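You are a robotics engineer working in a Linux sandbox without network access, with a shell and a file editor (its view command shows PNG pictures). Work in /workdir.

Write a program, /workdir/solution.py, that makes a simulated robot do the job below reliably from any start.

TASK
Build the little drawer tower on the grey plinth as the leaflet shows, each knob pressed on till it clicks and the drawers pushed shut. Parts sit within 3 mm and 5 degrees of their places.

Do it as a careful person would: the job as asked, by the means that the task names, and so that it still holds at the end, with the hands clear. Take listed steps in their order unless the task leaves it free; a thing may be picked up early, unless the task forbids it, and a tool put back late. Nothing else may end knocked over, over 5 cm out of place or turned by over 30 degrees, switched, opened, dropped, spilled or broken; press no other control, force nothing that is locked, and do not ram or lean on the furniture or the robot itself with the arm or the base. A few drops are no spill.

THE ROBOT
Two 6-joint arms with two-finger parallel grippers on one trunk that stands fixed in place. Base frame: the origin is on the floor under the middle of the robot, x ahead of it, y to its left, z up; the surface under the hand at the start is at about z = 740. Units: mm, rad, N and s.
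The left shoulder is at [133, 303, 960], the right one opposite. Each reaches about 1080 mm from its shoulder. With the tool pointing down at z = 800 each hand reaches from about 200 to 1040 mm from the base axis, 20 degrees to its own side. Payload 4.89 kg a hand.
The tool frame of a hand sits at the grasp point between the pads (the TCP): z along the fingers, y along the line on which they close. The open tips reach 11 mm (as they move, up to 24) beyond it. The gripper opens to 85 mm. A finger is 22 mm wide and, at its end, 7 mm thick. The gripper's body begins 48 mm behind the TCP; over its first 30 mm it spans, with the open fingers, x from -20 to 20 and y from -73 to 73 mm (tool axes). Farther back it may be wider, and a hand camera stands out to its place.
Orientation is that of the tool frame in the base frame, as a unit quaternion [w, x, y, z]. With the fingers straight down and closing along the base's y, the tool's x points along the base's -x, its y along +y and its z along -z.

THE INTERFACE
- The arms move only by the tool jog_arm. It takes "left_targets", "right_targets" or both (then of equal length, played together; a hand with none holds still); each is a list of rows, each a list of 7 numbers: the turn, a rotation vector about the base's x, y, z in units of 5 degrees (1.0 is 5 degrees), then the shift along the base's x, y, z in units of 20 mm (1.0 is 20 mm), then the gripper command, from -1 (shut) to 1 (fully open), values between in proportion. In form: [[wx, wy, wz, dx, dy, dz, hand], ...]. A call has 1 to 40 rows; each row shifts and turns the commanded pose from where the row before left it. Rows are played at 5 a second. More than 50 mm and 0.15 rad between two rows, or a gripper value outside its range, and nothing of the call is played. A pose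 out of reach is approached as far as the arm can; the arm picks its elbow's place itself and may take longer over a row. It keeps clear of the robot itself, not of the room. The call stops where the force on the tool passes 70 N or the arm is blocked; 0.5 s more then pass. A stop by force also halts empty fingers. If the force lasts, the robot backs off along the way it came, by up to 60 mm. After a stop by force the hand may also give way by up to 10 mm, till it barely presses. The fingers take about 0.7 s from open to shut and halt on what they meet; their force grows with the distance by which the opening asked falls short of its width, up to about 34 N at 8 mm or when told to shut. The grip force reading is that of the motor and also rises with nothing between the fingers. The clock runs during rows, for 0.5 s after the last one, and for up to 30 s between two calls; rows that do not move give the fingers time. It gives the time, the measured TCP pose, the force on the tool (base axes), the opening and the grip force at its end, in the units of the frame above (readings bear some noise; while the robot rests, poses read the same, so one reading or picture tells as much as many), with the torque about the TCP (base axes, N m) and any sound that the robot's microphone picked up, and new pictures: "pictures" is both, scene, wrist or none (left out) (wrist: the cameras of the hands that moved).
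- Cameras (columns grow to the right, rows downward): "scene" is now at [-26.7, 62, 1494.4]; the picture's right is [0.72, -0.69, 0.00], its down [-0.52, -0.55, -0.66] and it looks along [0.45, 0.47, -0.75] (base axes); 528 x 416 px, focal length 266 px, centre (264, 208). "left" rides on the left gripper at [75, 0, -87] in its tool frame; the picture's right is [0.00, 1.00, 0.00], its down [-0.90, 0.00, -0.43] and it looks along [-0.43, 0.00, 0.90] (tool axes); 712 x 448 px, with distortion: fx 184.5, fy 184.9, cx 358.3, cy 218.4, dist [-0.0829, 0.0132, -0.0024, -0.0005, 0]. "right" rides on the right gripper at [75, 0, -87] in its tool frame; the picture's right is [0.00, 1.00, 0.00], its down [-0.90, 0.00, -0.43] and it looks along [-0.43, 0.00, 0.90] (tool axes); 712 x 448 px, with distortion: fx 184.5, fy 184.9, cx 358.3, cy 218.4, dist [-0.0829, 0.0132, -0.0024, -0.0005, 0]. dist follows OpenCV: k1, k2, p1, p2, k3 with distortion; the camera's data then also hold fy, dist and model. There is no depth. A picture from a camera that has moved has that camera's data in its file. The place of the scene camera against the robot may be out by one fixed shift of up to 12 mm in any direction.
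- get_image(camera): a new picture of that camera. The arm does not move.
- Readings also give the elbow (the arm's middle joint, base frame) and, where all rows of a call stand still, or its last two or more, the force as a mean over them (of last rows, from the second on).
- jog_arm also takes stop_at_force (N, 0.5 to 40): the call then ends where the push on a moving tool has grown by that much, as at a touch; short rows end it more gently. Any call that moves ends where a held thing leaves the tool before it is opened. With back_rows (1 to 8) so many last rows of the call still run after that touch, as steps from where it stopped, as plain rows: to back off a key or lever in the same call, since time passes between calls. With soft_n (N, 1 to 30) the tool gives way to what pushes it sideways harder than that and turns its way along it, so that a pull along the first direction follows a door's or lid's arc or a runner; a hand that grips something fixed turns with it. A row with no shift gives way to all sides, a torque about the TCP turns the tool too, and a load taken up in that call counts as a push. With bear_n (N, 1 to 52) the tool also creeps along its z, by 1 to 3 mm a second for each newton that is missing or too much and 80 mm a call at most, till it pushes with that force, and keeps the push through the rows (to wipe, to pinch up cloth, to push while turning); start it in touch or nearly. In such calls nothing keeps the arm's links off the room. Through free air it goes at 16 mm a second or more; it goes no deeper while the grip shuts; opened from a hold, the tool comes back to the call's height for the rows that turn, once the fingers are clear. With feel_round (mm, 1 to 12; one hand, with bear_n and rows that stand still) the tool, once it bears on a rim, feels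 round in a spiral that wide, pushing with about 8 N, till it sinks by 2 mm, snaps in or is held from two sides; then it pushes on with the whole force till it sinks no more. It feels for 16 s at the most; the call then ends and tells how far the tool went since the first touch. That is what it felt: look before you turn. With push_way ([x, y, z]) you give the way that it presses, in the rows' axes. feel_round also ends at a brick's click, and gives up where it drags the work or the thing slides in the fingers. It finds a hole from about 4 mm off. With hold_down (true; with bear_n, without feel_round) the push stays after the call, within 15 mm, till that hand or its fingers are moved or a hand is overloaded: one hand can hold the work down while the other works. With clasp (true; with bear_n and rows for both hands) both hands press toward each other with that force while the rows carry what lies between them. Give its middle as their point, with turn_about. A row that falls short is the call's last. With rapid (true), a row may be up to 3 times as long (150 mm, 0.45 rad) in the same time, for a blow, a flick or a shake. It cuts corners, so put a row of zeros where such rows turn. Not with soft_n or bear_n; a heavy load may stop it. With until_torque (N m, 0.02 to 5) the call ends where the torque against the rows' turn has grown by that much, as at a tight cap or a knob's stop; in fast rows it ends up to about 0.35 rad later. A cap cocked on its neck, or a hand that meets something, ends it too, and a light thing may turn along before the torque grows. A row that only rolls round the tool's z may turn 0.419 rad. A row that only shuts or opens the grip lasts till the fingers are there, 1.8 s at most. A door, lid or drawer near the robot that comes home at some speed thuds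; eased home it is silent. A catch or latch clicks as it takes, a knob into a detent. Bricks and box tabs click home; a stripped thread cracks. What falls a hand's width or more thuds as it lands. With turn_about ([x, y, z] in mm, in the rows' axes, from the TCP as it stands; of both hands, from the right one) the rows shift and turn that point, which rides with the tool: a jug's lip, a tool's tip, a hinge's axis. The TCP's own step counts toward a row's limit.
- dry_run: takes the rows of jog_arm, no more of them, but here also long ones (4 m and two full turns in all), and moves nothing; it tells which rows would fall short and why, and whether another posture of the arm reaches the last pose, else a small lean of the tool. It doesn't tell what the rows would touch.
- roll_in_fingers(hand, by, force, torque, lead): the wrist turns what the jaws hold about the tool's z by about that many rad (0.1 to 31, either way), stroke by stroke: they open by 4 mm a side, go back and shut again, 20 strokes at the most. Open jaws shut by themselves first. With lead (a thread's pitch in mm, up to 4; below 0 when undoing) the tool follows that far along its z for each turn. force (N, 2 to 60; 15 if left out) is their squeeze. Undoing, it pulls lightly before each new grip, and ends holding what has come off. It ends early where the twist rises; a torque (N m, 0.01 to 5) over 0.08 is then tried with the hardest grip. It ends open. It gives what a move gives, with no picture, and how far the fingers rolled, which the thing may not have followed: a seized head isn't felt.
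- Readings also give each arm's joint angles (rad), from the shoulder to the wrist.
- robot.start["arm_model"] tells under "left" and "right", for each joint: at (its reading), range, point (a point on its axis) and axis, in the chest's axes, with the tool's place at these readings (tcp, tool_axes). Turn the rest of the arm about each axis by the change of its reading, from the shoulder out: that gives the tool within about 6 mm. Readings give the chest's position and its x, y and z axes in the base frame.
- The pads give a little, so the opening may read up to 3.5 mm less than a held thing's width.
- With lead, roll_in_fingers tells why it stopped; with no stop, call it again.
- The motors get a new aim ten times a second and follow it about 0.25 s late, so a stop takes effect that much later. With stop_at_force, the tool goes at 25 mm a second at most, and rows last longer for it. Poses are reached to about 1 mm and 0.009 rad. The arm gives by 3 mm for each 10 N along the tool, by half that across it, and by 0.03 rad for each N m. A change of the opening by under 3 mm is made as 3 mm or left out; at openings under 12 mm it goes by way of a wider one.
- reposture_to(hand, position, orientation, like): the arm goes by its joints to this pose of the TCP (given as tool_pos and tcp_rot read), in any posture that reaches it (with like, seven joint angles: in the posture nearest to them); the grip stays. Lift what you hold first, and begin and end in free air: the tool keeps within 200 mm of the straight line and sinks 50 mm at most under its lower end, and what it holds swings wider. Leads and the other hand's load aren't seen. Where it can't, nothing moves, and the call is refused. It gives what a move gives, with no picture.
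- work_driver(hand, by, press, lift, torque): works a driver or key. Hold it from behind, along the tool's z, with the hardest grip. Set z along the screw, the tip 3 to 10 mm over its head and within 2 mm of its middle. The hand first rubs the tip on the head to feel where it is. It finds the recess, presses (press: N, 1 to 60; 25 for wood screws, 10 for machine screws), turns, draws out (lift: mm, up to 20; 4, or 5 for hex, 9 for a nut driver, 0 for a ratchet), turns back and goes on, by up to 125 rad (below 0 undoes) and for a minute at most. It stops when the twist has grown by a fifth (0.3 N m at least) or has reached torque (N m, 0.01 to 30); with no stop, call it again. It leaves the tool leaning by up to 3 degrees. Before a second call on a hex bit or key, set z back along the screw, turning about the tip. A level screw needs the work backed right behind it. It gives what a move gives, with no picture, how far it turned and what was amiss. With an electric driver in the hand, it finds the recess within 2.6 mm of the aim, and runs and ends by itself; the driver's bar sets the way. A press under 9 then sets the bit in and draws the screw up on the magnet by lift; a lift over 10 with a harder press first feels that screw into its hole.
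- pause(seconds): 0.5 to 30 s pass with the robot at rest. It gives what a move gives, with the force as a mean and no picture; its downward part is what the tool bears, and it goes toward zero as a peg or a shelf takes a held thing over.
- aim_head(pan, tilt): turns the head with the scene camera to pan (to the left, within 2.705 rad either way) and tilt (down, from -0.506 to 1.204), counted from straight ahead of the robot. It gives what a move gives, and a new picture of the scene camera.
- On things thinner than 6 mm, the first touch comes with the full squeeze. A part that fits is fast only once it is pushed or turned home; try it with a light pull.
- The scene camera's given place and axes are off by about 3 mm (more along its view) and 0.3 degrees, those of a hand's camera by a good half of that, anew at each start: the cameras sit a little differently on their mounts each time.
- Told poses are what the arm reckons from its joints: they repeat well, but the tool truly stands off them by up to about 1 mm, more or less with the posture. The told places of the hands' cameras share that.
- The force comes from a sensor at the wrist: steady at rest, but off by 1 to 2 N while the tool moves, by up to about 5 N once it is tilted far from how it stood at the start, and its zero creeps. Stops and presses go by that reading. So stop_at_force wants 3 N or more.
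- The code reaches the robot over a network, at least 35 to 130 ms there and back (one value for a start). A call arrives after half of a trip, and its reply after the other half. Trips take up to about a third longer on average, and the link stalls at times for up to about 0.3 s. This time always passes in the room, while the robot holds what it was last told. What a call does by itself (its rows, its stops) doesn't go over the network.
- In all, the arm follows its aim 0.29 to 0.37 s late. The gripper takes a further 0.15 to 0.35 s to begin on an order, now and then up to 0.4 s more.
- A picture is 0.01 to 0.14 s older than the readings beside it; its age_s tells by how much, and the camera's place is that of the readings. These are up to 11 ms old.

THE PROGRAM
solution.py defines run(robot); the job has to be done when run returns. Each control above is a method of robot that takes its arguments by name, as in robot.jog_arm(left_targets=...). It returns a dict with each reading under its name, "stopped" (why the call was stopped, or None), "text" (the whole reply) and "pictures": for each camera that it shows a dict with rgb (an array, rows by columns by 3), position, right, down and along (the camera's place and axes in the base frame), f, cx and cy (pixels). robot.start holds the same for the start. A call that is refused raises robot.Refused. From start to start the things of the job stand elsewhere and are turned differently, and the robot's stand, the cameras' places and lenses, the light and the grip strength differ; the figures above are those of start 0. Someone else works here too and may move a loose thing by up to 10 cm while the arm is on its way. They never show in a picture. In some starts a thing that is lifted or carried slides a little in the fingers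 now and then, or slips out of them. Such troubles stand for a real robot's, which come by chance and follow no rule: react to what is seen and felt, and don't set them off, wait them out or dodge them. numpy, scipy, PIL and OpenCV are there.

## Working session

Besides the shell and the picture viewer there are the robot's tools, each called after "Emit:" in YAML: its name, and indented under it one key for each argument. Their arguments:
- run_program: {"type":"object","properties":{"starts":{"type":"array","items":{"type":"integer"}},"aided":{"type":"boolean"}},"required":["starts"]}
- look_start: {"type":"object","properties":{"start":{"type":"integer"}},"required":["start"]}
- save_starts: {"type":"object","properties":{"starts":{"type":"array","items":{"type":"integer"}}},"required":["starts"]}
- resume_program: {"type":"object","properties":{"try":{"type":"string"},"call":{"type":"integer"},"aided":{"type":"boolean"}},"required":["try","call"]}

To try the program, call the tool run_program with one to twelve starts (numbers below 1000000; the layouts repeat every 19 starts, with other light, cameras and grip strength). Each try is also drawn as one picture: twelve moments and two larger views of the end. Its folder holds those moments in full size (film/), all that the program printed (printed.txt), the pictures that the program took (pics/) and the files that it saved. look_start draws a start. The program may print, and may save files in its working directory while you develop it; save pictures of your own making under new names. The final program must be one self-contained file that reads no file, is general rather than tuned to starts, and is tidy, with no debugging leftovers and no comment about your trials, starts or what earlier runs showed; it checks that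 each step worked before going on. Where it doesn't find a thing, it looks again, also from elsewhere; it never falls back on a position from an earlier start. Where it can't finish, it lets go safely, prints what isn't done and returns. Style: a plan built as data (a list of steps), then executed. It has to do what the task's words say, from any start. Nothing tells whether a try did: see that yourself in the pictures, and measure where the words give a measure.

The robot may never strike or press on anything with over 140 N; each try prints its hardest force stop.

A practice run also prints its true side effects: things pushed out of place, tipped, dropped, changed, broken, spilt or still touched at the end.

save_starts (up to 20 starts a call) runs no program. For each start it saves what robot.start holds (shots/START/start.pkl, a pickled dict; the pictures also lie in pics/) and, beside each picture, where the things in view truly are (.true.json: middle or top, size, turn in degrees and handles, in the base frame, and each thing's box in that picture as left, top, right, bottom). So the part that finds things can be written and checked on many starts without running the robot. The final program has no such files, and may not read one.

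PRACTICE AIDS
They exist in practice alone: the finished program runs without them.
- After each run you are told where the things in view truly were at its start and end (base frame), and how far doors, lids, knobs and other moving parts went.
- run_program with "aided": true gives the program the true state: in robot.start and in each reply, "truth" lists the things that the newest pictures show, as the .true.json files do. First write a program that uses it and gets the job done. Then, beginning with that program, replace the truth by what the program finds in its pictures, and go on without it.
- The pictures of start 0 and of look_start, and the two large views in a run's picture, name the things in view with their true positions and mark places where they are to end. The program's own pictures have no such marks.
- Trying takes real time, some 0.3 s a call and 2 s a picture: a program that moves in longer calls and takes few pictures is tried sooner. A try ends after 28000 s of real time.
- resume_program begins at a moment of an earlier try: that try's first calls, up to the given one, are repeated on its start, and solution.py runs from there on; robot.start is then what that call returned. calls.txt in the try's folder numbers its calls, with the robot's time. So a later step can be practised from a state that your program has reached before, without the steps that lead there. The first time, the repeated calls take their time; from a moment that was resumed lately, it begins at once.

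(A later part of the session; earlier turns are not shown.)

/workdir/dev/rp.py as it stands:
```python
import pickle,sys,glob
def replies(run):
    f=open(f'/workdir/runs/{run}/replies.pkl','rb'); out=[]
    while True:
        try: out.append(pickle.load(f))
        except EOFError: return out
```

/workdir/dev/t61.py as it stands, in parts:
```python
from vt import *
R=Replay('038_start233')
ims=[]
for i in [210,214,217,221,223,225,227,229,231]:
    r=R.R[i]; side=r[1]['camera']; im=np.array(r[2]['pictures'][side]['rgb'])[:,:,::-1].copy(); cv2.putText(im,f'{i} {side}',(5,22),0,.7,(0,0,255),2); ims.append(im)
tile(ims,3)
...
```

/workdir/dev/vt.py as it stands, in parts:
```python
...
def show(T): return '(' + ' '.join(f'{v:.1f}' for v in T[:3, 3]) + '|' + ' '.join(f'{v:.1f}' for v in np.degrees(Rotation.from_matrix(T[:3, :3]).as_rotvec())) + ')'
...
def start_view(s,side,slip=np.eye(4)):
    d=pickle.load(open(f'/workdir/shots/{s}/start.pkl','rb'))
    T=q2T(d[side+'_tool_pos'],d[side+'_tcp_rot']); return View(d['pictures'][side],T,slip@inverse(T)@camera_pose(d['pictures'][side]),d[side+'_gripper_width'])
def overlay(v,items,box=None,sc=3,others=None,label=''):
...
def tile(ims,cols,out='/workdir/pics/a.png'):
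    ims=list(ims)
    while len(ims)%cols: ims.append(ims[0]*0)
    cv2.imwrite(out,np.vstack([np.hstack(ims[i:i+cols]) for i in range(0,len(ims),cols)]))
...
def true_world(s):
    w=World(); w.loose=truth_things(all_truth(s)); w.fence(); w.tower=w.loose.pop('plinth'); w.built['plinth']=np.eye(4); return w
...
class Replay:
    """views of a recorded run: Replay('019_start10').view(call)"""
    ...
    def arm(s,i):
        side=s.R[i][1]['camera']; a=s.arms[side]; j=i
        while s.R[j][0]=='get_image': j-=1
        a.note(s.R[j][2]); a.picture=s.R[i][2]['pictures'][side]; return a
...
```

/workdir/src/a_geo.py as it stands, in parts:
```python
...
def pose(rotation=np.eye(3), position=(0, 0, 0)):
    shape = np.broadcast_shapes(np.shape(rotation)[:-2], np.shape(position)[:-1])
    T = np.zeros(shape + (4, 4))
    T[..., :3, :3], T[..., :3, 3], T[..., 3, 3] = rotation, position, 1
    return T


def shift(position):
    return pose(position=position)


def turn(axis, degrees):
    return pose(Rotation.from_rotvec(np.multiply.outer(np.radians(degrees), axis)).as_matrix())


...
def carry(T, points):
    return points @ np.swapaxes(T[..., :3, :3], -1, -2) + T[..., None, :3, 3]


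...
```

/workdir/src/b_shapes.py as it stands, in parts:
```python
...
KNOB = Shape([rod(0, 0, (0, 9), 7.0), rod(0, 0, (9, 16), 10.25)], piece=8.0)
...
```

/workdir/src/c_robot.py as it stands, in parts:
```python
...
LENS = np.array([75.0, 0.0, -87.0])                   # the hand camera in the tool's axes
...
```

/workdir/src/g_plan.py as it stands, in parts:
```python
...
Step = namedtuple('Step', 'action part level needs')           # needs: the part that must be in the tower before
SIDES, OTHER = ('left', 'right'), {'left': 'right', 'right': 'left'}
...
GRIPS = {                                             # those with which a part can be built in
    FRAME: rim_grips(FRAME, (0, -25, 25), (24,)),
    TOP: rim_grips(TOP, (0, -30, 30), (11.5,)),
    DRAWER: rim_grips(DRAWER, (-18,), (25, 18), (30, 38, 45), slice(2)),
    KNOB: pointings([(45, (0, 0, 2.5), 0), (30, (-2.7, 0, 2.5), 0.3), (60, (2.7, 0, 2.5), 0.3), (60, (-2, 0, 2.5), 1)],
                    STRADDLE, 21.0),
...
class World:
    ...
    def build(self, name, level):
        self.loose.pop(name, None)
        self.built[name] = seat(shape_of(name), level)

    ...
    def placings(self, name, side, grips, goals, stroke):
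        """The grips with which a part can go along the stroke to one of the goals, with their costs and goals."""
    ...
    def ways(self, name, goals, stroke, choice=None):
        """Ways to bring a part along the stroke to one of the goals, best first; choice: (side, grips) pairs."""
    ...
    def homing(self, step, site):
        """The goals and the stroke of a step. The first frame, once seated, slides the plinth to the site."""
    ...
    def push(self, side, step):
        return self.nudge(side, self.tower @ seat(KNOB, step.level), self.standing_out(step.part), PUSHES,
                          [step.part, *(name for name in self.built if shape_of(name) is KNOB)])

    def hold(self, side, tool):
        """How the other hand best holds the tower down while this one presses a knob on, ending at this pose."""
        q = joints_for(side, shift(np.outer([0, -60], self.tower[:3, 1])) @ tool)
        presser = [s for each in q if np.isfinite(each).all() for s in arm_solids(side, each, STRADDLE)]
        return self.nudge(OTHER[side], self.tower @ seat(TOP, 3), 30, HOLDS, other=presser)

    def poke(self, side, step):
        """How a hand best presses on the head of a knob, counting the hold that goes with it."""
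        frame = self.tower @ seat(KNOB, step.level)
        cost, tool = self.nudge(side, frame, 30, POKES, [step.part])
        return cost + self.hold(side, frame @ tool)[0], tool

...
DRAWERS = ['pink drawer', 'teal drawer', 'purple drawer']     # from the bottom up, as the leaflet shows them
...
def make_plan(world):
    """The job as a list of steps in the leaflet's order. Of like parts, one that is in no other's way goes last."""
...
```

View /workdir/pics/a.png

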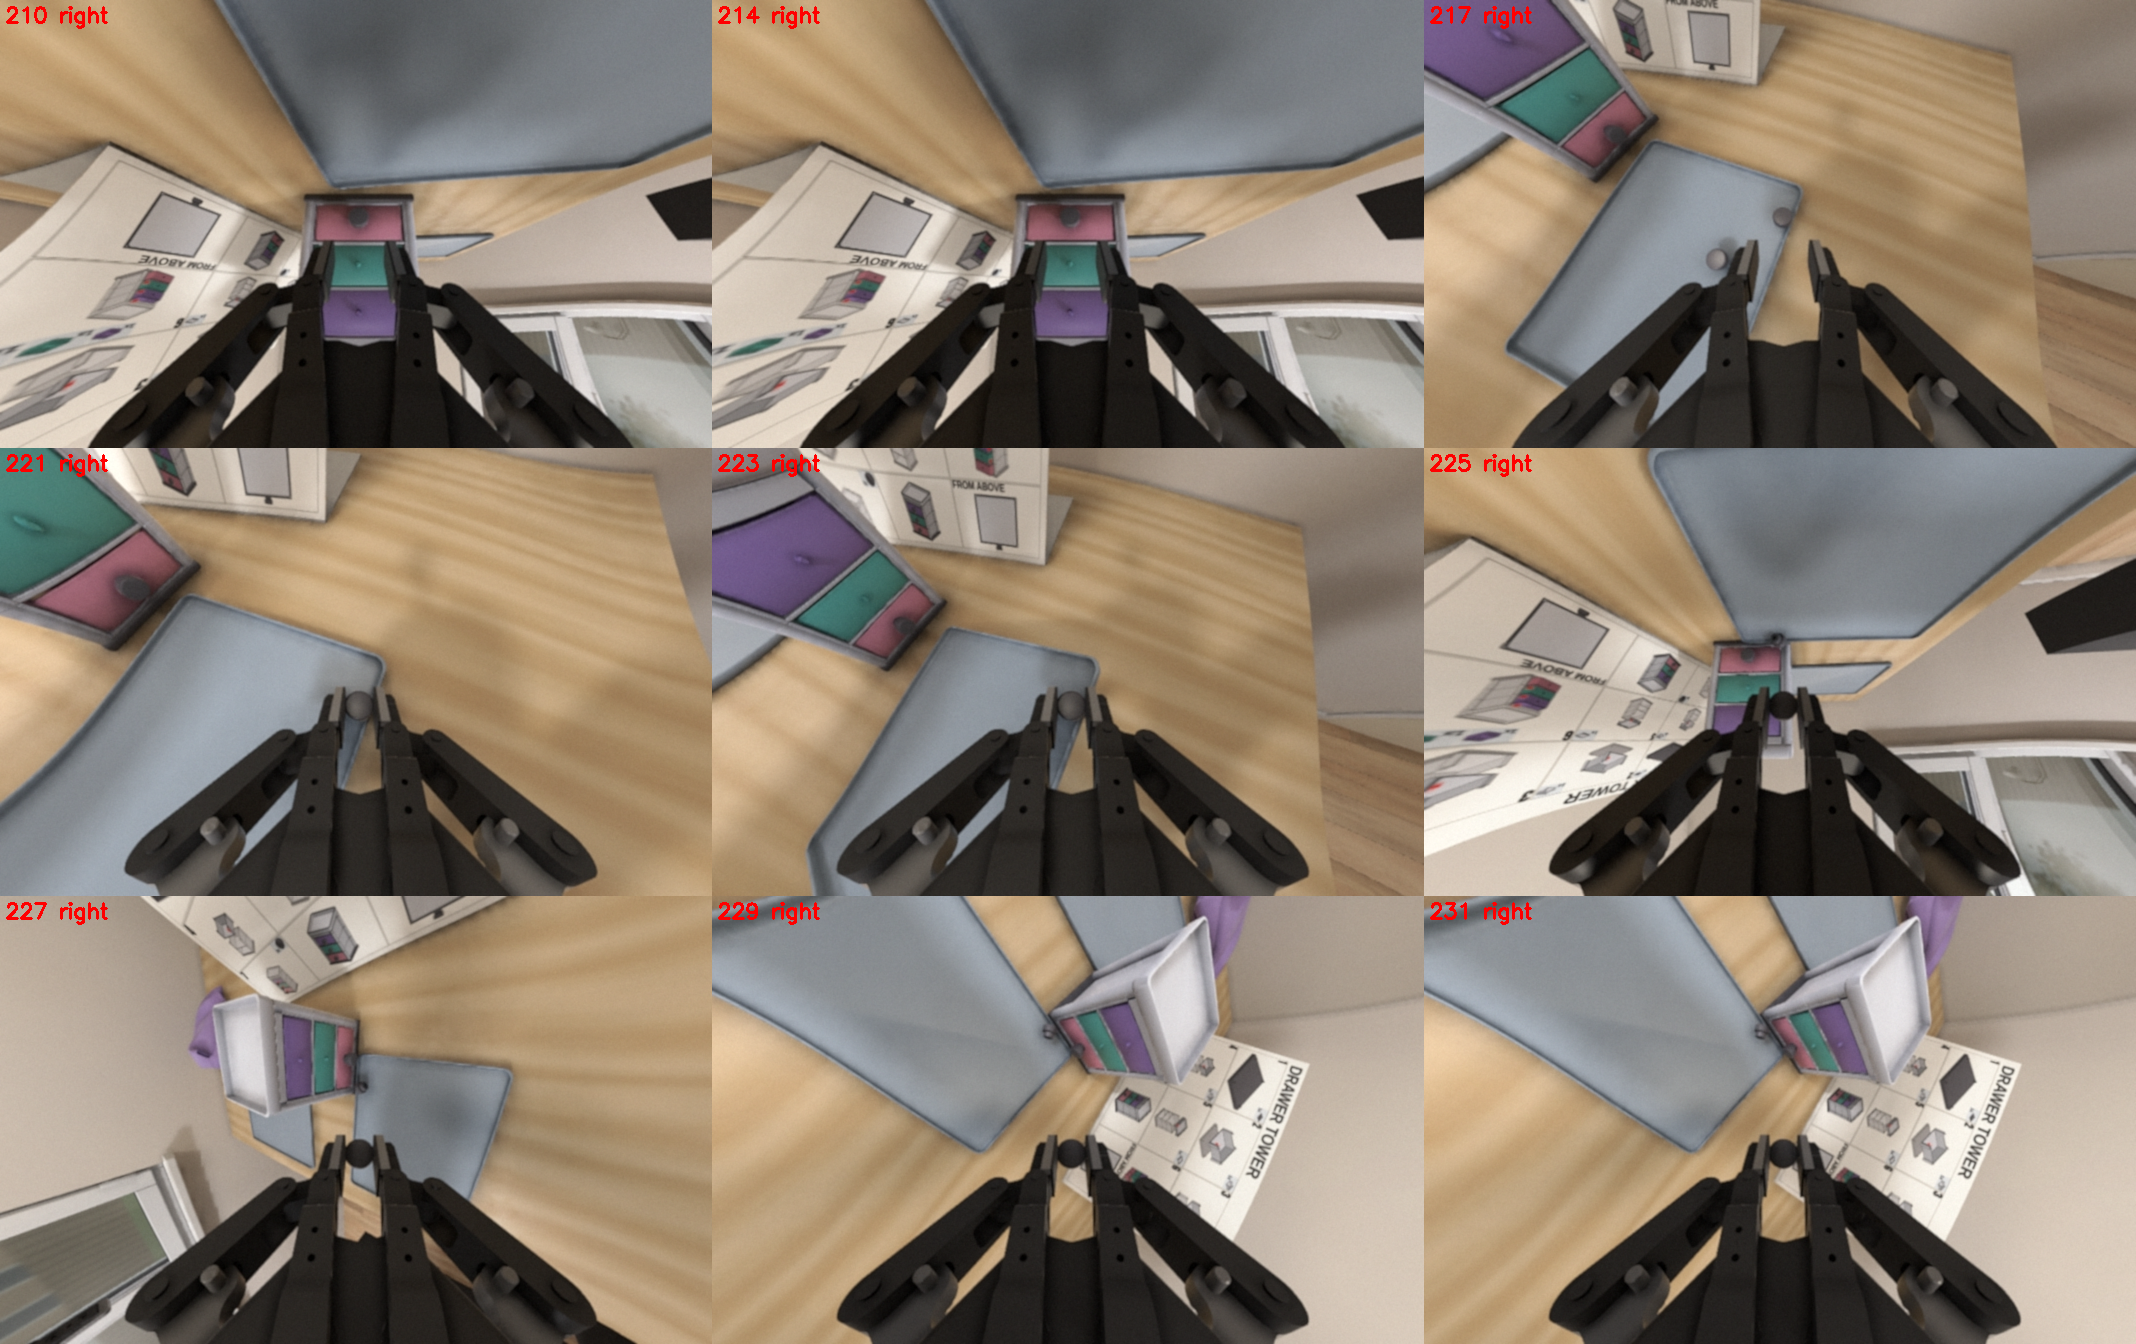

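```bash
cd /workdir; cat > dev/t62.py <<'E'
from vt import *
R=Replay('038_start233')
ims=[]
for i,c in [(223,(200,170)),(225,(330,200)),(227,(340,190)),(229,(350,140))]:
    r=R.R[i]; side=r[1]['camera']; im=np.array(r[2]['pictures'][side]['rgb'])[:,:,::-1]; im=cv2.resize(im[c[1]-70:c[1]+70,c[0]-90:c[0]+90],None,fx=4,fy=4,interpolation=cv2.INTER_CUBIC); cv2.putText(im,f'{i} {side}',(5,22),0,.7,(0,0,255),2); ims.append(im)
tile(ims,2)
a=R.arm(223); T=a.pose
for row in R.R[224][1]['right_targets']:
    row=np.array(row); T=pose(Rotation.from_rotvec(np.radians(5*row[:3])).as_matrix()@T[:3,:3],T[:3,3]+20*row[3:6])
    print(T[:3,3],T[:3,2],'cam',carry(T,LENS[None])[0])
print(R.R[224][2]['text'][:1500])
print(R.R[222][2]['text'][:1500])
E
cd dev; OMP_NUM_THREADS=1 python t62.py; grep -n "knob 3" ../runs/038_start233/log.txt | head -8 | cut -c1-160; cat ../runs/038_start233/printed.txt | head
```

```text
[529.34 257.38 841.09] [ 0.63  0.29 -0.72] cam [528.28 243.08 955.06]
[529.03 269.37 840.29] [ 0.6   0.32 -0.73] cam [533.62 244.41 952.32]
[528.45 281.16 839.81] [ 0.58  0.35 -0.74] cam [538.2  245.75 948.65]
[527.63 292.73 839.65] [ 0.55  0.38 -0.74] cam [541.91 247.21 944.14]
[526.57 304.08 839.8 ] [ 0.53  0.4  -0.75] cam [544.67 248.9  938.91]
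[525.27 315.2  840.28] [ 0.5   0.43 -0.75] cam [546.41 250.93 933.1 ]
[523.75 326.08 841.08] [ 0.47  0.45 -0.76] cam [547.06 253.35 926.88]
[522.02 336.71 842.2 ] [ 0.44  0.48 -0.76] cam [546.59 256.25 920.41]
[520.09 347.08 843.64] [ 0.41  0.5  -0.76] cam [544.97 259.67 913.88]
[517.95 357.19 845.4 ] [ 0.38  0.52 -0.76] cam [542.2  263.63 907.48]
[515.64 367.02 847.49] [ 0.35  0.55 -0.76] cam [538.3  268.16 901.4 ]
[513.14 376.57 849.9 ] [ 0.32  0.57 -0.76] cam [533.31 273.24 895.83]
[510.48 385.83 852.62] [ 0.29  0.59 -0.76] cam [527.3  278.87 890.96]
[507.66 394.79 855.67] [ 0.26  0.61 -0.75] cam [520.35 285.   886.96]
[504.69 403.45 859.03] [ 0.23  0.63 -0.75] cam [512.56 291.6  883.99]
[501.59 411.79 862.7 ] [ 0.19  0.65 -0.74] cam [504.06 298.62 882.18]
[498.35 419.82 866.68] [ 0.16  0.66 -0.73] cam [495.   305.98 881.66]
[495.01 427.52 870.97] [ 0.13  0.68 -0.72] cam [485.53 313.63 882.51]
[491.55 434.89 875.56] [ 0.1   0.7  -0.71] cam [475.81 321.48 884.81]
[491.55 434.89 875.56] [ 0.1   0.7  -0.71] cam [475.81 321.48 884.81]
[491.55 434.89 875.56] [ 0.1   0.7  -0.71] cam [475.81 321.48 884.81]
clock: 473.5
left_tool_pos: [197.1, 796.3, 1140.0]
left_tcp_rot: [0.001, -0.573, 0.82, 0.0]
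left_contact_force: [0.3, 0.0, 0.0]
left_mean force: [0.26, 0.01, 0.05]
left_ft_torque: [0.0, 0.02, 0.01]
left_gripper_width: 0.0
left_grasp_force: 25.5
left_joint angles: [-1.564, -0.274, 0.0, 1.812, 1.539, 1.569, -0.344]
left_elbow: [66.0, 305.1, 1369.0]
right_tool_pos: [492.3, 434.8, 875.3]
right_tcp_rot: [0.284, -0.61, 0.695, 0.252]
right_contact_force: [0.9, 0.3, 1.1]
right_mean force: [0.79, 0.31, 0.99]
right_ft_torque: [-0.13, 0.12, 0.09]
right_gripper_width: 20.9
right_grasp_force: 32.5
right_joint angles: [0.862, 1.045, 0.0, 1.026, 2.761, 1.175, -0.433]
right_elbow: [294.0, -136.1, 1173.1]
right joints allow a turn about the tool's z of: [3.491, -2.618]
chest position: [0.0, -0.0, 960.0]
chest axes: [[1.0, 0.0, 0.0], [0.0, 1.0, 0.0], [0.0, 0.0, 1.0]]
head pan, tilt: [0.899, 0.888]
clock: 468.3
left_tool_pos: [197.2, 796.3, 1140.0]
left_tcp_rot: [0.001, -0.573, 0.82, 0.0]
left_contact_force: [0.4, 0.2, 0.0]
left_ft_torque: [-0.02, 0.03, 0.01]
left_gripper_width: 0.0
left_grasp_force: 25.3
left_joint angles: [-1.564, -0.274, 0.0, 1.812, 1.539, 1.569, -0.344]
left_elbow: [66.0, 305.1, 1369.0]
right_tool_pos: [529.4, 245.2, 842.2]
right_tcp_rot: [-0.075, 0.908, 0.175, 0.373]
right_contact_force: [-1.9, 0.8, -0.1]
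right_ft_torque: [-0.07, 0.08, -0.13]
right_gripper_width: 20.9
right_grasp_force: 32.5
right_joint angles: [0.892, 0.86, 0.0, 1.538, 3.11, 1.916, -2.761]
right_elbow: [257.0, -164.9, 1237.1]
right joints allow a turn about the tool's z of: [5.76, -0.175]
chest position: [0.0, -0.0, 960.0]
chest axes: [[1.0, 0.0, 0.0], [0.0, 1.0, 0.0], [0.0, 0.0, 1.0]]
head pan, tilt: [0.899, 0.888]
15:   found knob 3 0.46 [473. 292. 753.] [ 0.01 -0.    1.  ]
29:   knob 3 
35:site (-100.6 -76.7 0.0|-0.0 -0.0 -132.0) {'sites': np.int64(318), 'least': np.float64(6.44264799520034), 'parts': [('knob 1', 3.7), ('teal drawer', 0.9), ('t
860:STEP press on knob 3 2 purple drawer # 1360
865:  take knob 3 left 3.63 grip (-19.7 0.0 28.1|163.1 0.0 76.1) # 1366
866:   sharpen knob 3 0.09 7 change (0.4 0.3 -0.5|0.2 0.3 -0.0) 
867:SETBACK 1368 the knob 3 is not where it was
868:   found knob 3 0.52 [515. 557. 750.] [-0.01  0.07  1.  ]
Not done: press on the knob 2, as there is no way to bring the knob 2 to the tower.
Not done: press on the knob 3, as there is no way to bring the knob 3 to the tower.
```

View /workdir/pics/a.png

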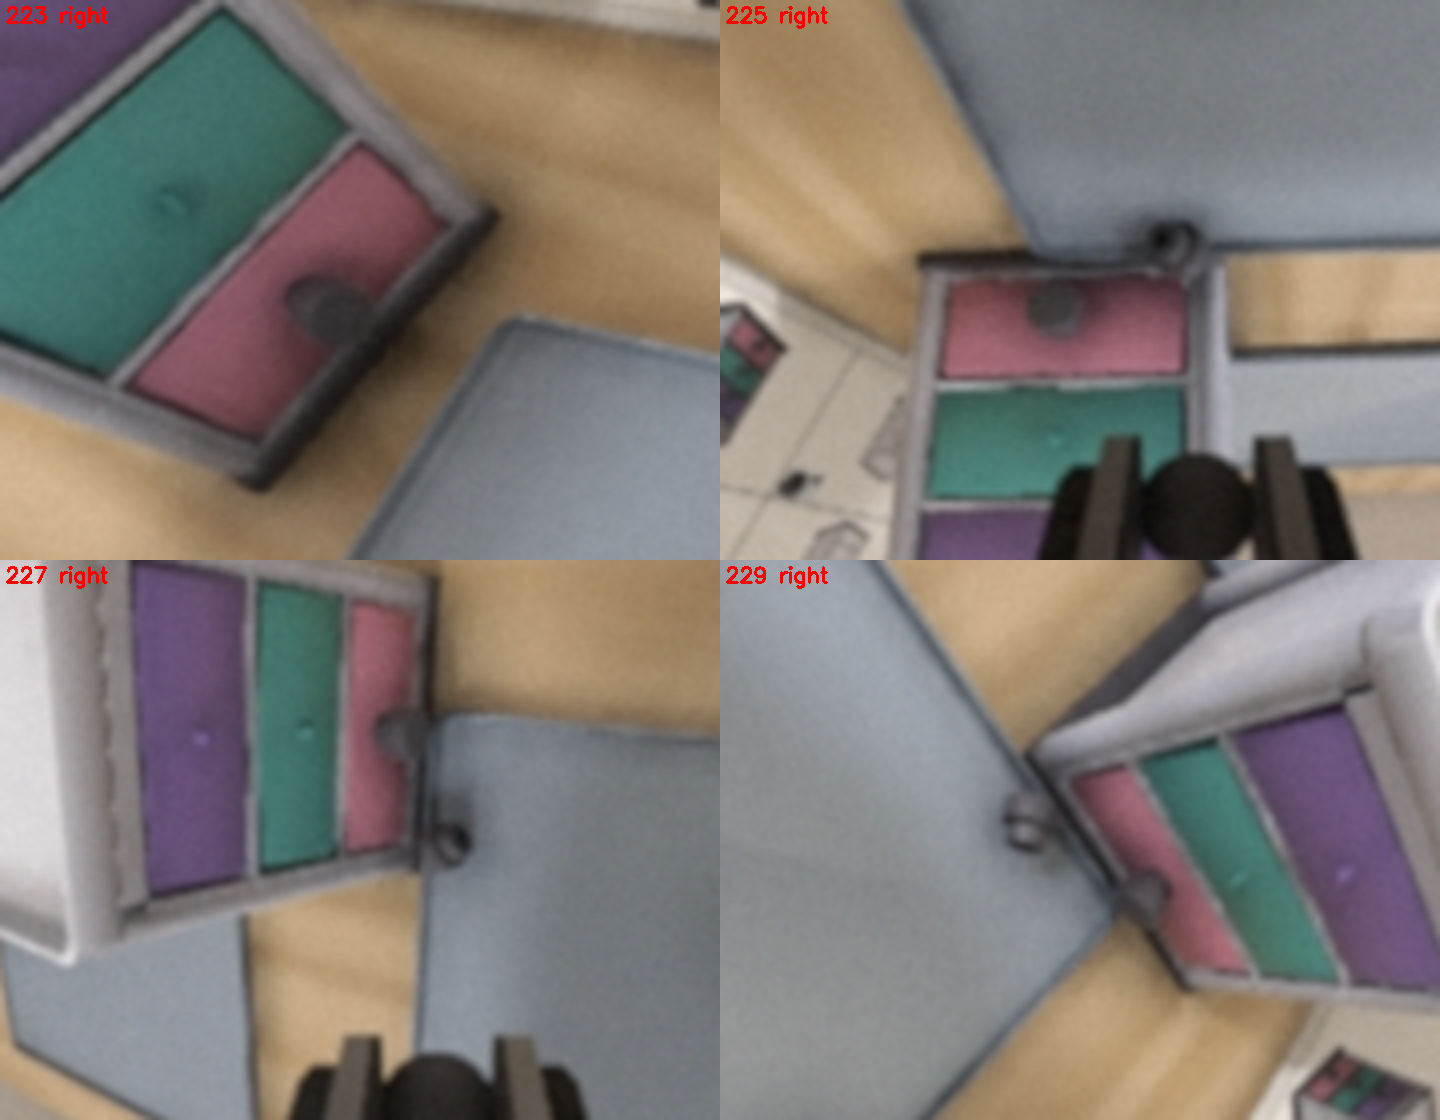

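```bash
cd /workdir; ls runs/038_start233/film runs/038_start233/pics | head -40; python - <<'E'
import cv2,numpy as np,glob
fs=sorted(glob.glob('/workdir/runs/038_start233/film/*.png'))
ims=[cv2.imread(f) for f in (fs[0],fs[1],fs[2])]
print([i.shape for i in ims])
cv2.imwrite('/workdir/pics/a.png',np.hstack([cv2.resize(i,(640,int(640*i.shape[0]/i.shape[1]))) for i in ims]))
E
```

```text
runs/038_start233/film:
00_0s.png
01_117s.png
02_250s.png
03_393s.png
04_758s.png
05_1192s.png
06_1637s.png
07_2232s.png
08_3059s.png
09_3573s.png
10_4181s.png
11_4819s.png

runs/038_start233/pics:
000_left.json
000_left.png
000_right.json
000_right.png
000_scene.json
000_scene.png
006_left.json
006_left.png
009_left.json
009_left.png
011_left.json
011_left.png
015_right.json
015_right.png
018_right.json
018_right.png
022_left.json
022_left.png
025_left.json
025_left.png
028_left.json
028_left.png
031_left.json
031_left.png
033_left.json
[(400, 640, 3), (400, 640, 3), (400, 640, 3)]
```

View /workdir/pics/a.png

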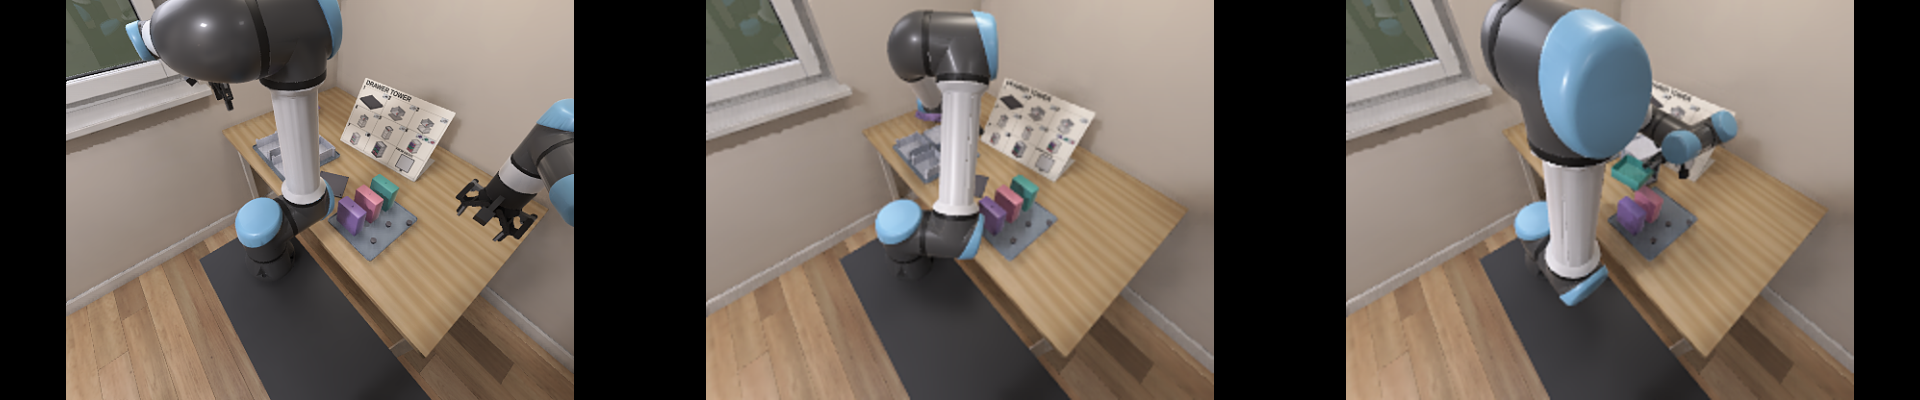

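```bash
cd /workdir; python - <<'E'
import cv2,numpy as np,glob
fs=sorted(glob.glob('/workdir/runs/038_start233/film/*.png'))
ims=[cv2.imread(f)[60:330,170:470] for f in (fs[3],fs[4],fs[11])]
cv2.imwrite('/workdir/pics/a.png',np.hstack([cv2.resize(i,None,fx=2,fy=2,interpolation=cv2.INTER_CUBIC) for i in ims]))
E
cat src/f_room.py
```

```text
# ---------------------------------------------------------------- room to move

LOWEST = np.array([-2.2, -0.55, 0.2, -1.05, 0.55, -3.0])          # joint angles that keep the arm off itself
HIGHEST = np.array([2.2, 1.5, 2.72, 4.6, 2.5, 3.0])
LEVERS = np.array([650.0, 650.0, 500.0, 300.0, 270.0, 130.0])     # about how far a joint moves the hand for each rad
TUCKED = np.array([-0.25, 1.8, 1.55, 1.57])                       # the middle joints of an arm that is drawn in
LINKS = [(0, 1, 62, 3), (1, 2, 70, 2), (2, 3, 50, 7), (3, 4, 58, 3), (4, 5, 58, 3)]     # corners, radius, balls
AMPLE, SAFE = 40.0, 14.0                                          # room that counts as plenty; room kept on the way


def capsule(a, b, radius):
    length = np.linalg.norm(b - a)
    return Solid(aim(b - a + 1e-6, np.array([0.6, 0.5, 0.4]), (a + b) / 2), radius + length / 2 * Z, radius)


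def arm_solids(side, q, opening):
    T, corners = posture(side, q)
    hand = [capsule(*carry(T, np.array(ends, float)), radius) for ends, radius in (
        ([(0, 0, -HAND), (0, 0, -100)], 45), ([(-40, 0, -100), (78, 0, -100)], 30), ([(0, -45, -65), (0, 45, -65)], 28),
        *(([(0, s * (opening / 2 + 15), -35), (0, s * (opening / 2 + 4), 12)], 18) for s in (-1, 1)))]
    return hand + [capsule(corners[i], corners[j], radius + 10) for i, j, radius, _ in LINKS]


@functools.cache
def walls_of(shape):
    """The shape as plain solids."""
    if not shape.hollow:
        return shape.solids
    outer, inner = ([s.pose[:3, 3] - s.half, s.pose[:3, 3] + s.half] for s in (shape.solids[0], shape.hollow))
    walls = [block(*[(outer[end][k], inner[end][k]) if k == axis else (outer[0][k], outer[1][k]) for k in range(3)])
             for axis in range(3) for end in (0, 1) if abs(outer[end][axis] - inner[end][axis]) > 0.5]
    return walls + shape.solids[1:]


@functools.cache
def skin(shape):
    """Points all over the box around the shape, closer together on its edges than on its faces."""
    faces, edges = (grid(*(np.linspace(-1, 1, 2 + int(2 * h / step)) for h in shape.half)) for step in (25, 11))
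    points = [faces[np.sum(np.abs(faces) == 1, 1) == 1], edges[np.sum(np.abs(edges) == 1, 1) > 1]]
    return shape.middle + shape.half * np.vstack(points)


class Obstacles:
    def __init__(self, solids):
        poses, half, self.rounding = (np.array(column, np.float32) for column in zip(*solids))
        self.axes, self.centres = poses[:, :3, :3], poses[:, :3, 3]
        self.span = np.einsum('mij,mj->mi', np.abs(self.axes), half)
        self.core = np.maximum(half - self.rounding[:, None], 0)

    def gaps(self, points, radii=0.0):
        """The room between each ball and the nearest obstacle, at most AMPLE."""
        if points.size > 30000 and len(points) > 1:
            return np.concatenate([self.gaps(half, radii) for half in np.array_split(points, 2)])
        flat = points.reshape(-1, 3).astype(np.float32)
        radii = np.broadcast_to(np.float32(radii), points.shape[:-1]).ravel()
        i, j = np.nonzero(flat[:, 2, None] - radii[:, None] < self.centres[:, 2] + self.span[:, 2] + AMPLE)
        for k in range(3):
            near = np.abs(flat[i, k] - self.centres[j, k]) < self.span[j, k] + radii[i] + AMPLE
            i, j = i[near], j[near]
        beyond = np.abs(np.einsum('ni,nij->nj', flat[i] - self.centres[j], self.axes[j])) - self.core[j]
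        distance = np.linalg.norm(np.maximum(beyond, 0), axis=1) + np.minimum(beyond.max(1), 0)
        gaps = np.full(len(flat), AMPLE, np.float32)
        np.minimum.at(gaps, i, distance - self.rounding[j] - radii[i])
        return gaps.reshape(points.shape[:-1])


def ease(side, q):
    """How far postures are from the joints' limits and from touching the arm itself, roughly in rad."""
    T, corners = posture(side, np.nan_to_num(q))
    hand = carry(T, np.array([(0, 0, 0), (0, 0, -100), LENS]))

    def distance(a, b):
        a, along = a[..., None, :], (b - a)[..., None, :]
        s = np.clip(np.sum((hand - a) * along, -1) / np.sum(along ** 2, -1), 0, 1)
        return np.linalg.norm(hand - a - s[..., None] * along, axis=-1)

    base = MOUNT * MIRROR[side]
    own = np.concatenate([distance(corners[..., 0, :], corners[..., 1, :]) - (220, 160, 160),
                          distance(base - 250 * Z, base + 60 * Z) - (260, 200, 200),
                          distance(corners[..., 2, :], corners[..., 3, :]) - (150, 135, 120)], -1)
    limits = np.concatenate([q - LOWEST, HIGHEST - q, 3.3 - q[..., 1:2] - q[..., 2:3], own / 100], -1)
    return np.nan_to_num(limits.min(-1), nan=-1.0)


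def room(side, q, opening, obstacles):
    """The room around each ball of the fingers, and around each of the rest of the hand and the arm."""
    T, corners = posture(side, q)
    fingers, rest = hand_balls(opening)
    arm = [corners[..., i, :] * (1 - s) + corners[..., j, :] * s
           for i, j, _, count in LINKS for s in np.arange(1, count + 1) / count]
    points = np.concatenate([carry(T, fingers[:, :3]), carry(T, rest[:, :3]), np.stack(arm, -2)], -2)
    radii = np.concatenate([fingers[:, 3], rest[:, 3] + 1, [r + 10 for *_, r, count in LINKS for _ in range(count)]])
    gaps = obstacles.gaps(points, radii)
    return gaps[..., :len(fingers)], gaps[..., len(fingers):]


def strain(side, paths, opening, obstacles):
    """A cost for each short path of tool poses: low with room and easy joints, infinite where it cannot be gone."""
    q = joints_for(side, paths)
    slack = ease(side, q).min(-1)
    good = (slack > 0) & (np.abs(np.diff(q, axis=-2)).max((-1, -2), initial=0) < 1.2)
    cost = np.full(good.shape, np.inf)
    if good.any():
        fingers, rest = (gaps.min(1) for gaps in room(side, q[good], opening, obstacles))
        tight = 0.5 * np.sum(np.exp(-np.abs(rest) / 7) - math.exp(-AMPLE / 7), 1) + 2 * np.exp(-fingers.min(1) / 3)
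        cost[good] = np.where((fingers.min(1) > -1) & (rest.min(1) > 0), tight + 2 * np.exp(-slack[good] / 0.1), np.inf)
    return cost


def route(side, start, end, opening, obstacles, load=None):
    """Postures to pass between two postures, or None. load: points of what the hand holds, in the tool's axes."""
    def gaps(q):
        held = [] if load is None else [obstacles.gaps(carry(posture(side, q)[0], load))]
        return np.hstack([*room(side, q, opening, obstacles), *held])

    def length(a, b):
        return np.linalg.norm((a - b) * LEVERS, axis=-1)

    ends = np.array([start, end])
    given, slack = gaps(ends), min(ease(side, ends).min(), 0.02) - 0.02
    given = (np.minimum(given, given.min(1, keepdims=True) + 16) + given.min(1, keepdims=True)) / 2

    def free(q):
        """Near its ends the way need not have more room than they give."""
        needed = np.minimum(np.min(given - 1.5 + 0.08 * length(q[:, None], ends)[..., None], 1), SAFE)
        return np.all(gaps(q) >= needed, 1) & (ease(side, q) >= slack)

    def passable(a, b):
        return free(np.linspace(a, b, 3 + int(length(a, b) / 22))).all()

    def cut_short(path):
        if len(path) < 3:
            return path
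        far = next(k for k in range(len(path) - 1, 0, -1) if k == 1 or passable(path[0], path[k]))
        return path[:1] + cut_short(path[far:])

    if passable(start, end):
        return [start, end]
    for count, spread, stride in ((80, 60.0, np.inf), (400, 160.0, 400.0)):      # long strides are seldom free
        share = np.clip(CHANCE.uniform(-0.4, 1.4, (count, 1)), 0, 1)
        q = start + share * (end - start) + CHANCE.normal(size=(count, 6)) * spread * CHANCE.random((count, 1)) / LEVERS
        raised = joints_for(side, shift(CHANCE.uniform(0, 150 + spread, (count, 1)) * Z) @ posture(side, q)[0])
        q[:, 1:5] += np.minimum(CHANCE.uniform(0, 1.4, (count, 1)), 1) * (TUCKED - q[:, 1:5])
        q = np.vstack([raised[np.isfinite(raised).all(1)], q[::3]])
        nodes = np.vstack([ends, q[free(q)]])
        lengths, known = length(nodes[:, None], nodes), set()
        lengths += 80 + lengths ** 2 / stride
        for _ in range(count * 3):
            before = dijkstra(lengths, indices=1, return_predecessors=True)[1]
            path = [0]
            while path[-1] not in (1, -9999):
                path.append(before[path[-1]])
            if path[-1] != 1:
                break
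            for i, j in set(zip(path, path[1:])) - known:
                if not passable(nodes[i], nodes[j]):
                    lengths[i, j] = lengths[j, i] = np.inf
                    break
                known.add((i, j))
            else:
                return cut_short(list(nodes[path]))
    return None
```

View /workdir/pics/a.png

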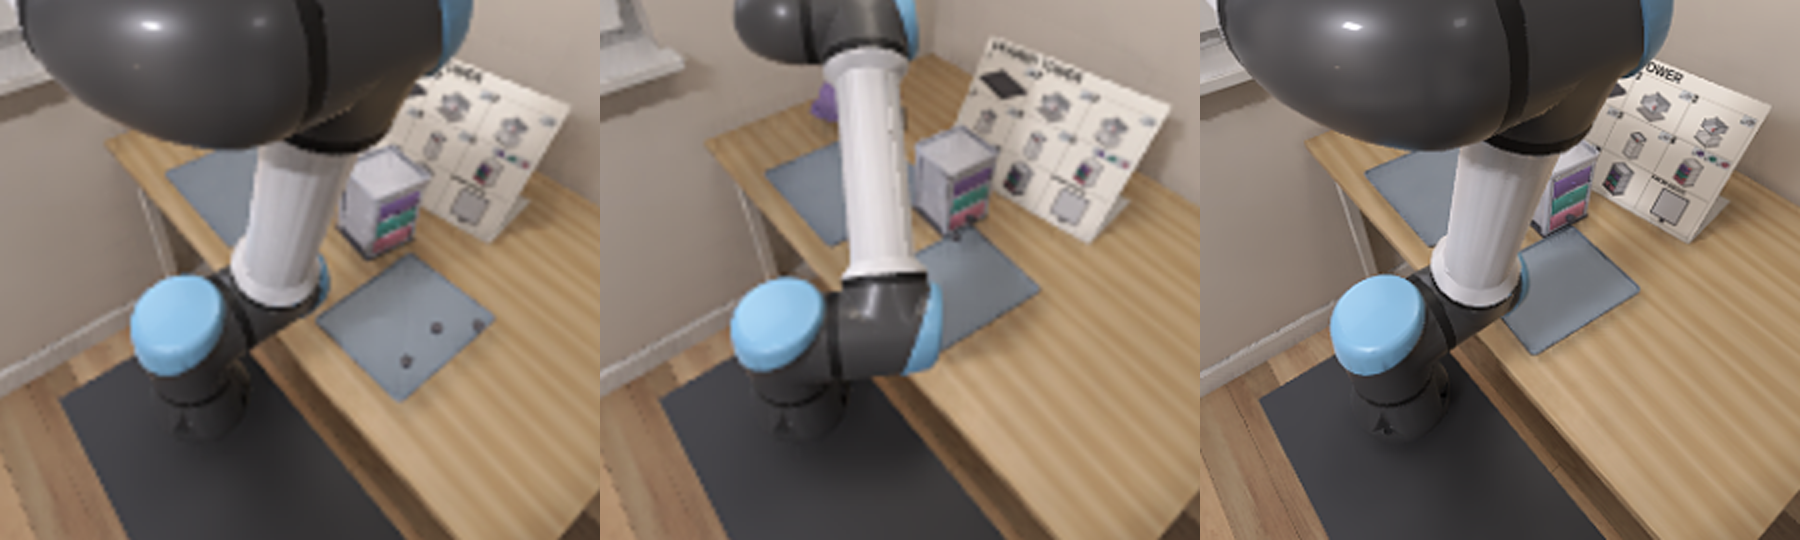

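```bash
cd /workdir; cat > dev/t63.py <<'E'
from vt import *
w=true_world(5)
print({k:show(v) for k,v in w.loose.items()}, show(w.tower))
plan=make_plan(w)
for st in plan:
    if st.action in('stack','slide in') : w.build(st.part,st.level)
w.build('knob 1',0)
w.tower=shift((567,633,740))@turn(Z,-4)
for lvl,name in ((1,'knob 2'),(2,'knob 3')):
    st=Step('press on',name,lvl,None)
    goals,stroke=w.homing(st,None)
    for side in SIDES:
        g,ends=w.placings(name,side,GRIPS[KNOB],goals,stroke)
        print(name,side,g.costs,[round(float(w.hold(side,e@p)[0]),1) for e,p in zip(ends,g.poses)])
    print([(x.side,round(x.cost,1)) for x in w.ways(name,goals,stroke)])
    print('poke',[w.poke(s,st)[0] for s in SIDES],'push',[w.push(s,Step('push shut',DRAWERS[lvl],lvl,None))[0] for s in SIDES])
E
cd dev; OMP_NUM_THREADS=1 python t63.py; cd ..; grep -l "SETBACK.*not where it was" runs/0[23]*/log.txt | wc -l; ls -d runs/0[23]*/ | wc -l;  grep "find tower" runs/0[23]*/log.txt | awk '{print}' | python -c "
import sys,re
for l in sys.stdin:
    m=re.findall(r'\(([-\d. ]+)\|([-\d. ]+)\)',l)
    if m:
        v=[float(x) for x in m[-1][0].split()]
        if abs(v[0])+abs(v[1])>20: print(l.strip()[:150])
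"
```

```text
{'frame 1': '(369.0 778.0 744.0|-0.0 -0.0 -92.0)', 'pink drawer': '(426.5 384.3 856.0|-70.2 67.8 -67.8)', 'frame 2': '(374.0 930.0 744.0|-0.0 -0.0 -92.0)', 'teal drawer': '(511.5 386.3 856.0|-70.2 67.8 -67.8)', 'frame 3': '(521.0 774.0 744.0|-0.0 -0.0 -92.0)', 'purple drawer': '(341.5 381.3 856.0|-70.2 67.8 -67.8)', 'top': '(526.0 926.0 744.0|-0.0 -0.0 -92.0)', 'knob 1': '(380.0 278.0 744.0|0.0 0.0 92.0)', 'knob 2': '(474.0 291.0 744.0|0.0 0.0 -63.0)', 'knob 3': '(539.0 248.0 744.0|0.0 0.0 156.0)', 'frame tray': '(447.0 852.0 740.0|-0.0 -0.0 -92.0)', 'drawer tray': '(448.0 345.0 740.0|0.0 0.0 -88.0)', 'leaflet': '(800.0 594.0 740.0|0.0 0.0 -82.0)'} (443.0 584.0 740.0|0.0 0.0 124.0)
knob 2 left [1.14 2.16 1.63 2.57 2.3  3.25] [inf, inf, inf, inf, inf, inf]
knob 2 right [] []
[('left', np.float64(1.9)), ('left', np.float64(3.0)), ('left', np.float64(3.2)), ('left', np.float64(3.8))]
poke [np.float64(inf), np.float64(inf)] push [np.float64(0.8192829691571694), np.float64(inf)]
knob 3 left [1.17 2.17 1.71 2.71 2.44 3.44] [inf, inf, inf, inf, inf, inf]
knob 3 right [] []
[('left', np.float64(1.9)), ('left', np.float64(3.0)), ('left', np.float64(3.4)), ('left', np.float64(3.8))]
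poke [np.float64(inf), np.float64(inf)] push [np.float64(0.9098754296199844), np.float64(inf)]
39
107
runs/022_start28/log.txt:   find tower 0.3 0.28 (11.5 11.4 3.2|-1.0 -0.0 1.7) (9.6 11.6 -1.1|-1.9 1.0 1.8)
runs/023_start46/log.txt:   find tower 0.5 0.21 (0.6 2.0 -1.2|0.3 -0.5 -0.3) (43.0 -145.3 3.4|0.9 4.5 25.3)
runs/023_start46/log.txt:   find tower 0.5 0.21 (-0.0 -0.1 -0.6|0.2 -0.3 -0.2) (57.0 -31.8 5.0|0.2 -0.8 -11.7)
runs/023_start46/log.txt:   find tower 0.49 0.19 (0.3 0.4 -0.2|0.1 -0.4 0.0) (54.8 -124.5 0.4|3.9 1.8 27.1)
runs/023_start46/log.txt:   find tower 0.51 0.21 (0.6 0.8 -0.5|0.4 -0.6 0.0) (54.6 -139.6 1.3|0.7 -0.0 25.7)
runs/023_start46/log.txt:   find tower 0.52 0.22 (0.7 0.4 0.3|0.5 -0.4 -0.0) (103.2 -127.4 4.3|-1.7 0.5 23.2)
runs/023_start46/log.txt:   find tower 0.52 0.21 (-1.0 -0.2 -0.6|0.3 -0.1 0.4) (58.0 -142.7 0.2|1.0 -0.4 24.5)
runs/023_start46/log.txt:   find tower 0.53 0.2 (-0.4 0.6 -0.4|0.4 -0.1 0.2) (39.0 -144.8 3.8|2.3 2.4 25.0)
runs/032_start16/log.txt:   find tower 0.48 0.23 (0.4 -1.5 -1.3|-0.4 0.1 -0.2) (0.2 -35.0 -1.0|2.3 0.1 -0.6)
runs/032_start16/log.txt:   find tower 0.4 0.16 (1.0 -0.6 -0.2|-0.3 0.1 0.1) (19.0 -121.0 0.0|-1.1 0.9 0.6)
runs/032_start16/log.txt:   find tower 0.43 0.19 (-1.0 -0.3 -0.9|-0.3 0.0 0.5) (23.0 -52.2 -0.9|-1.5 1.6 17.5)
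runs/032_start16/log.txt:   find tower 0.43 0.16 (-0.2 -2.9 0.1|-0.5 -0.1 -0.0) (-84.7 -28.6 5.6|-3.3 -0.2 20.3)
runs/033_start221/log.txt:   find tower 0.16 0.47 (7.1 16.0 1.0|-1.5 -1.0 3.0) (3.4 47.3 -0.8|0.0 0.0 15.7)
runs/035_start7/log.txt:   find tower 0.57 0.29 (0.3 -0.0 0.5|-0.0 -0.1 -0.0) (1.5 44.8 -0.4|-2.0 -0.2 -2.1)
runs/038_start233/log.txt:   find tower 0.17 0.47 (1.5 19.3 -1.2|-1.1 -2.0 1.7) (-8.6 83.6 -0.3|0.3 0.0 4.1)
```

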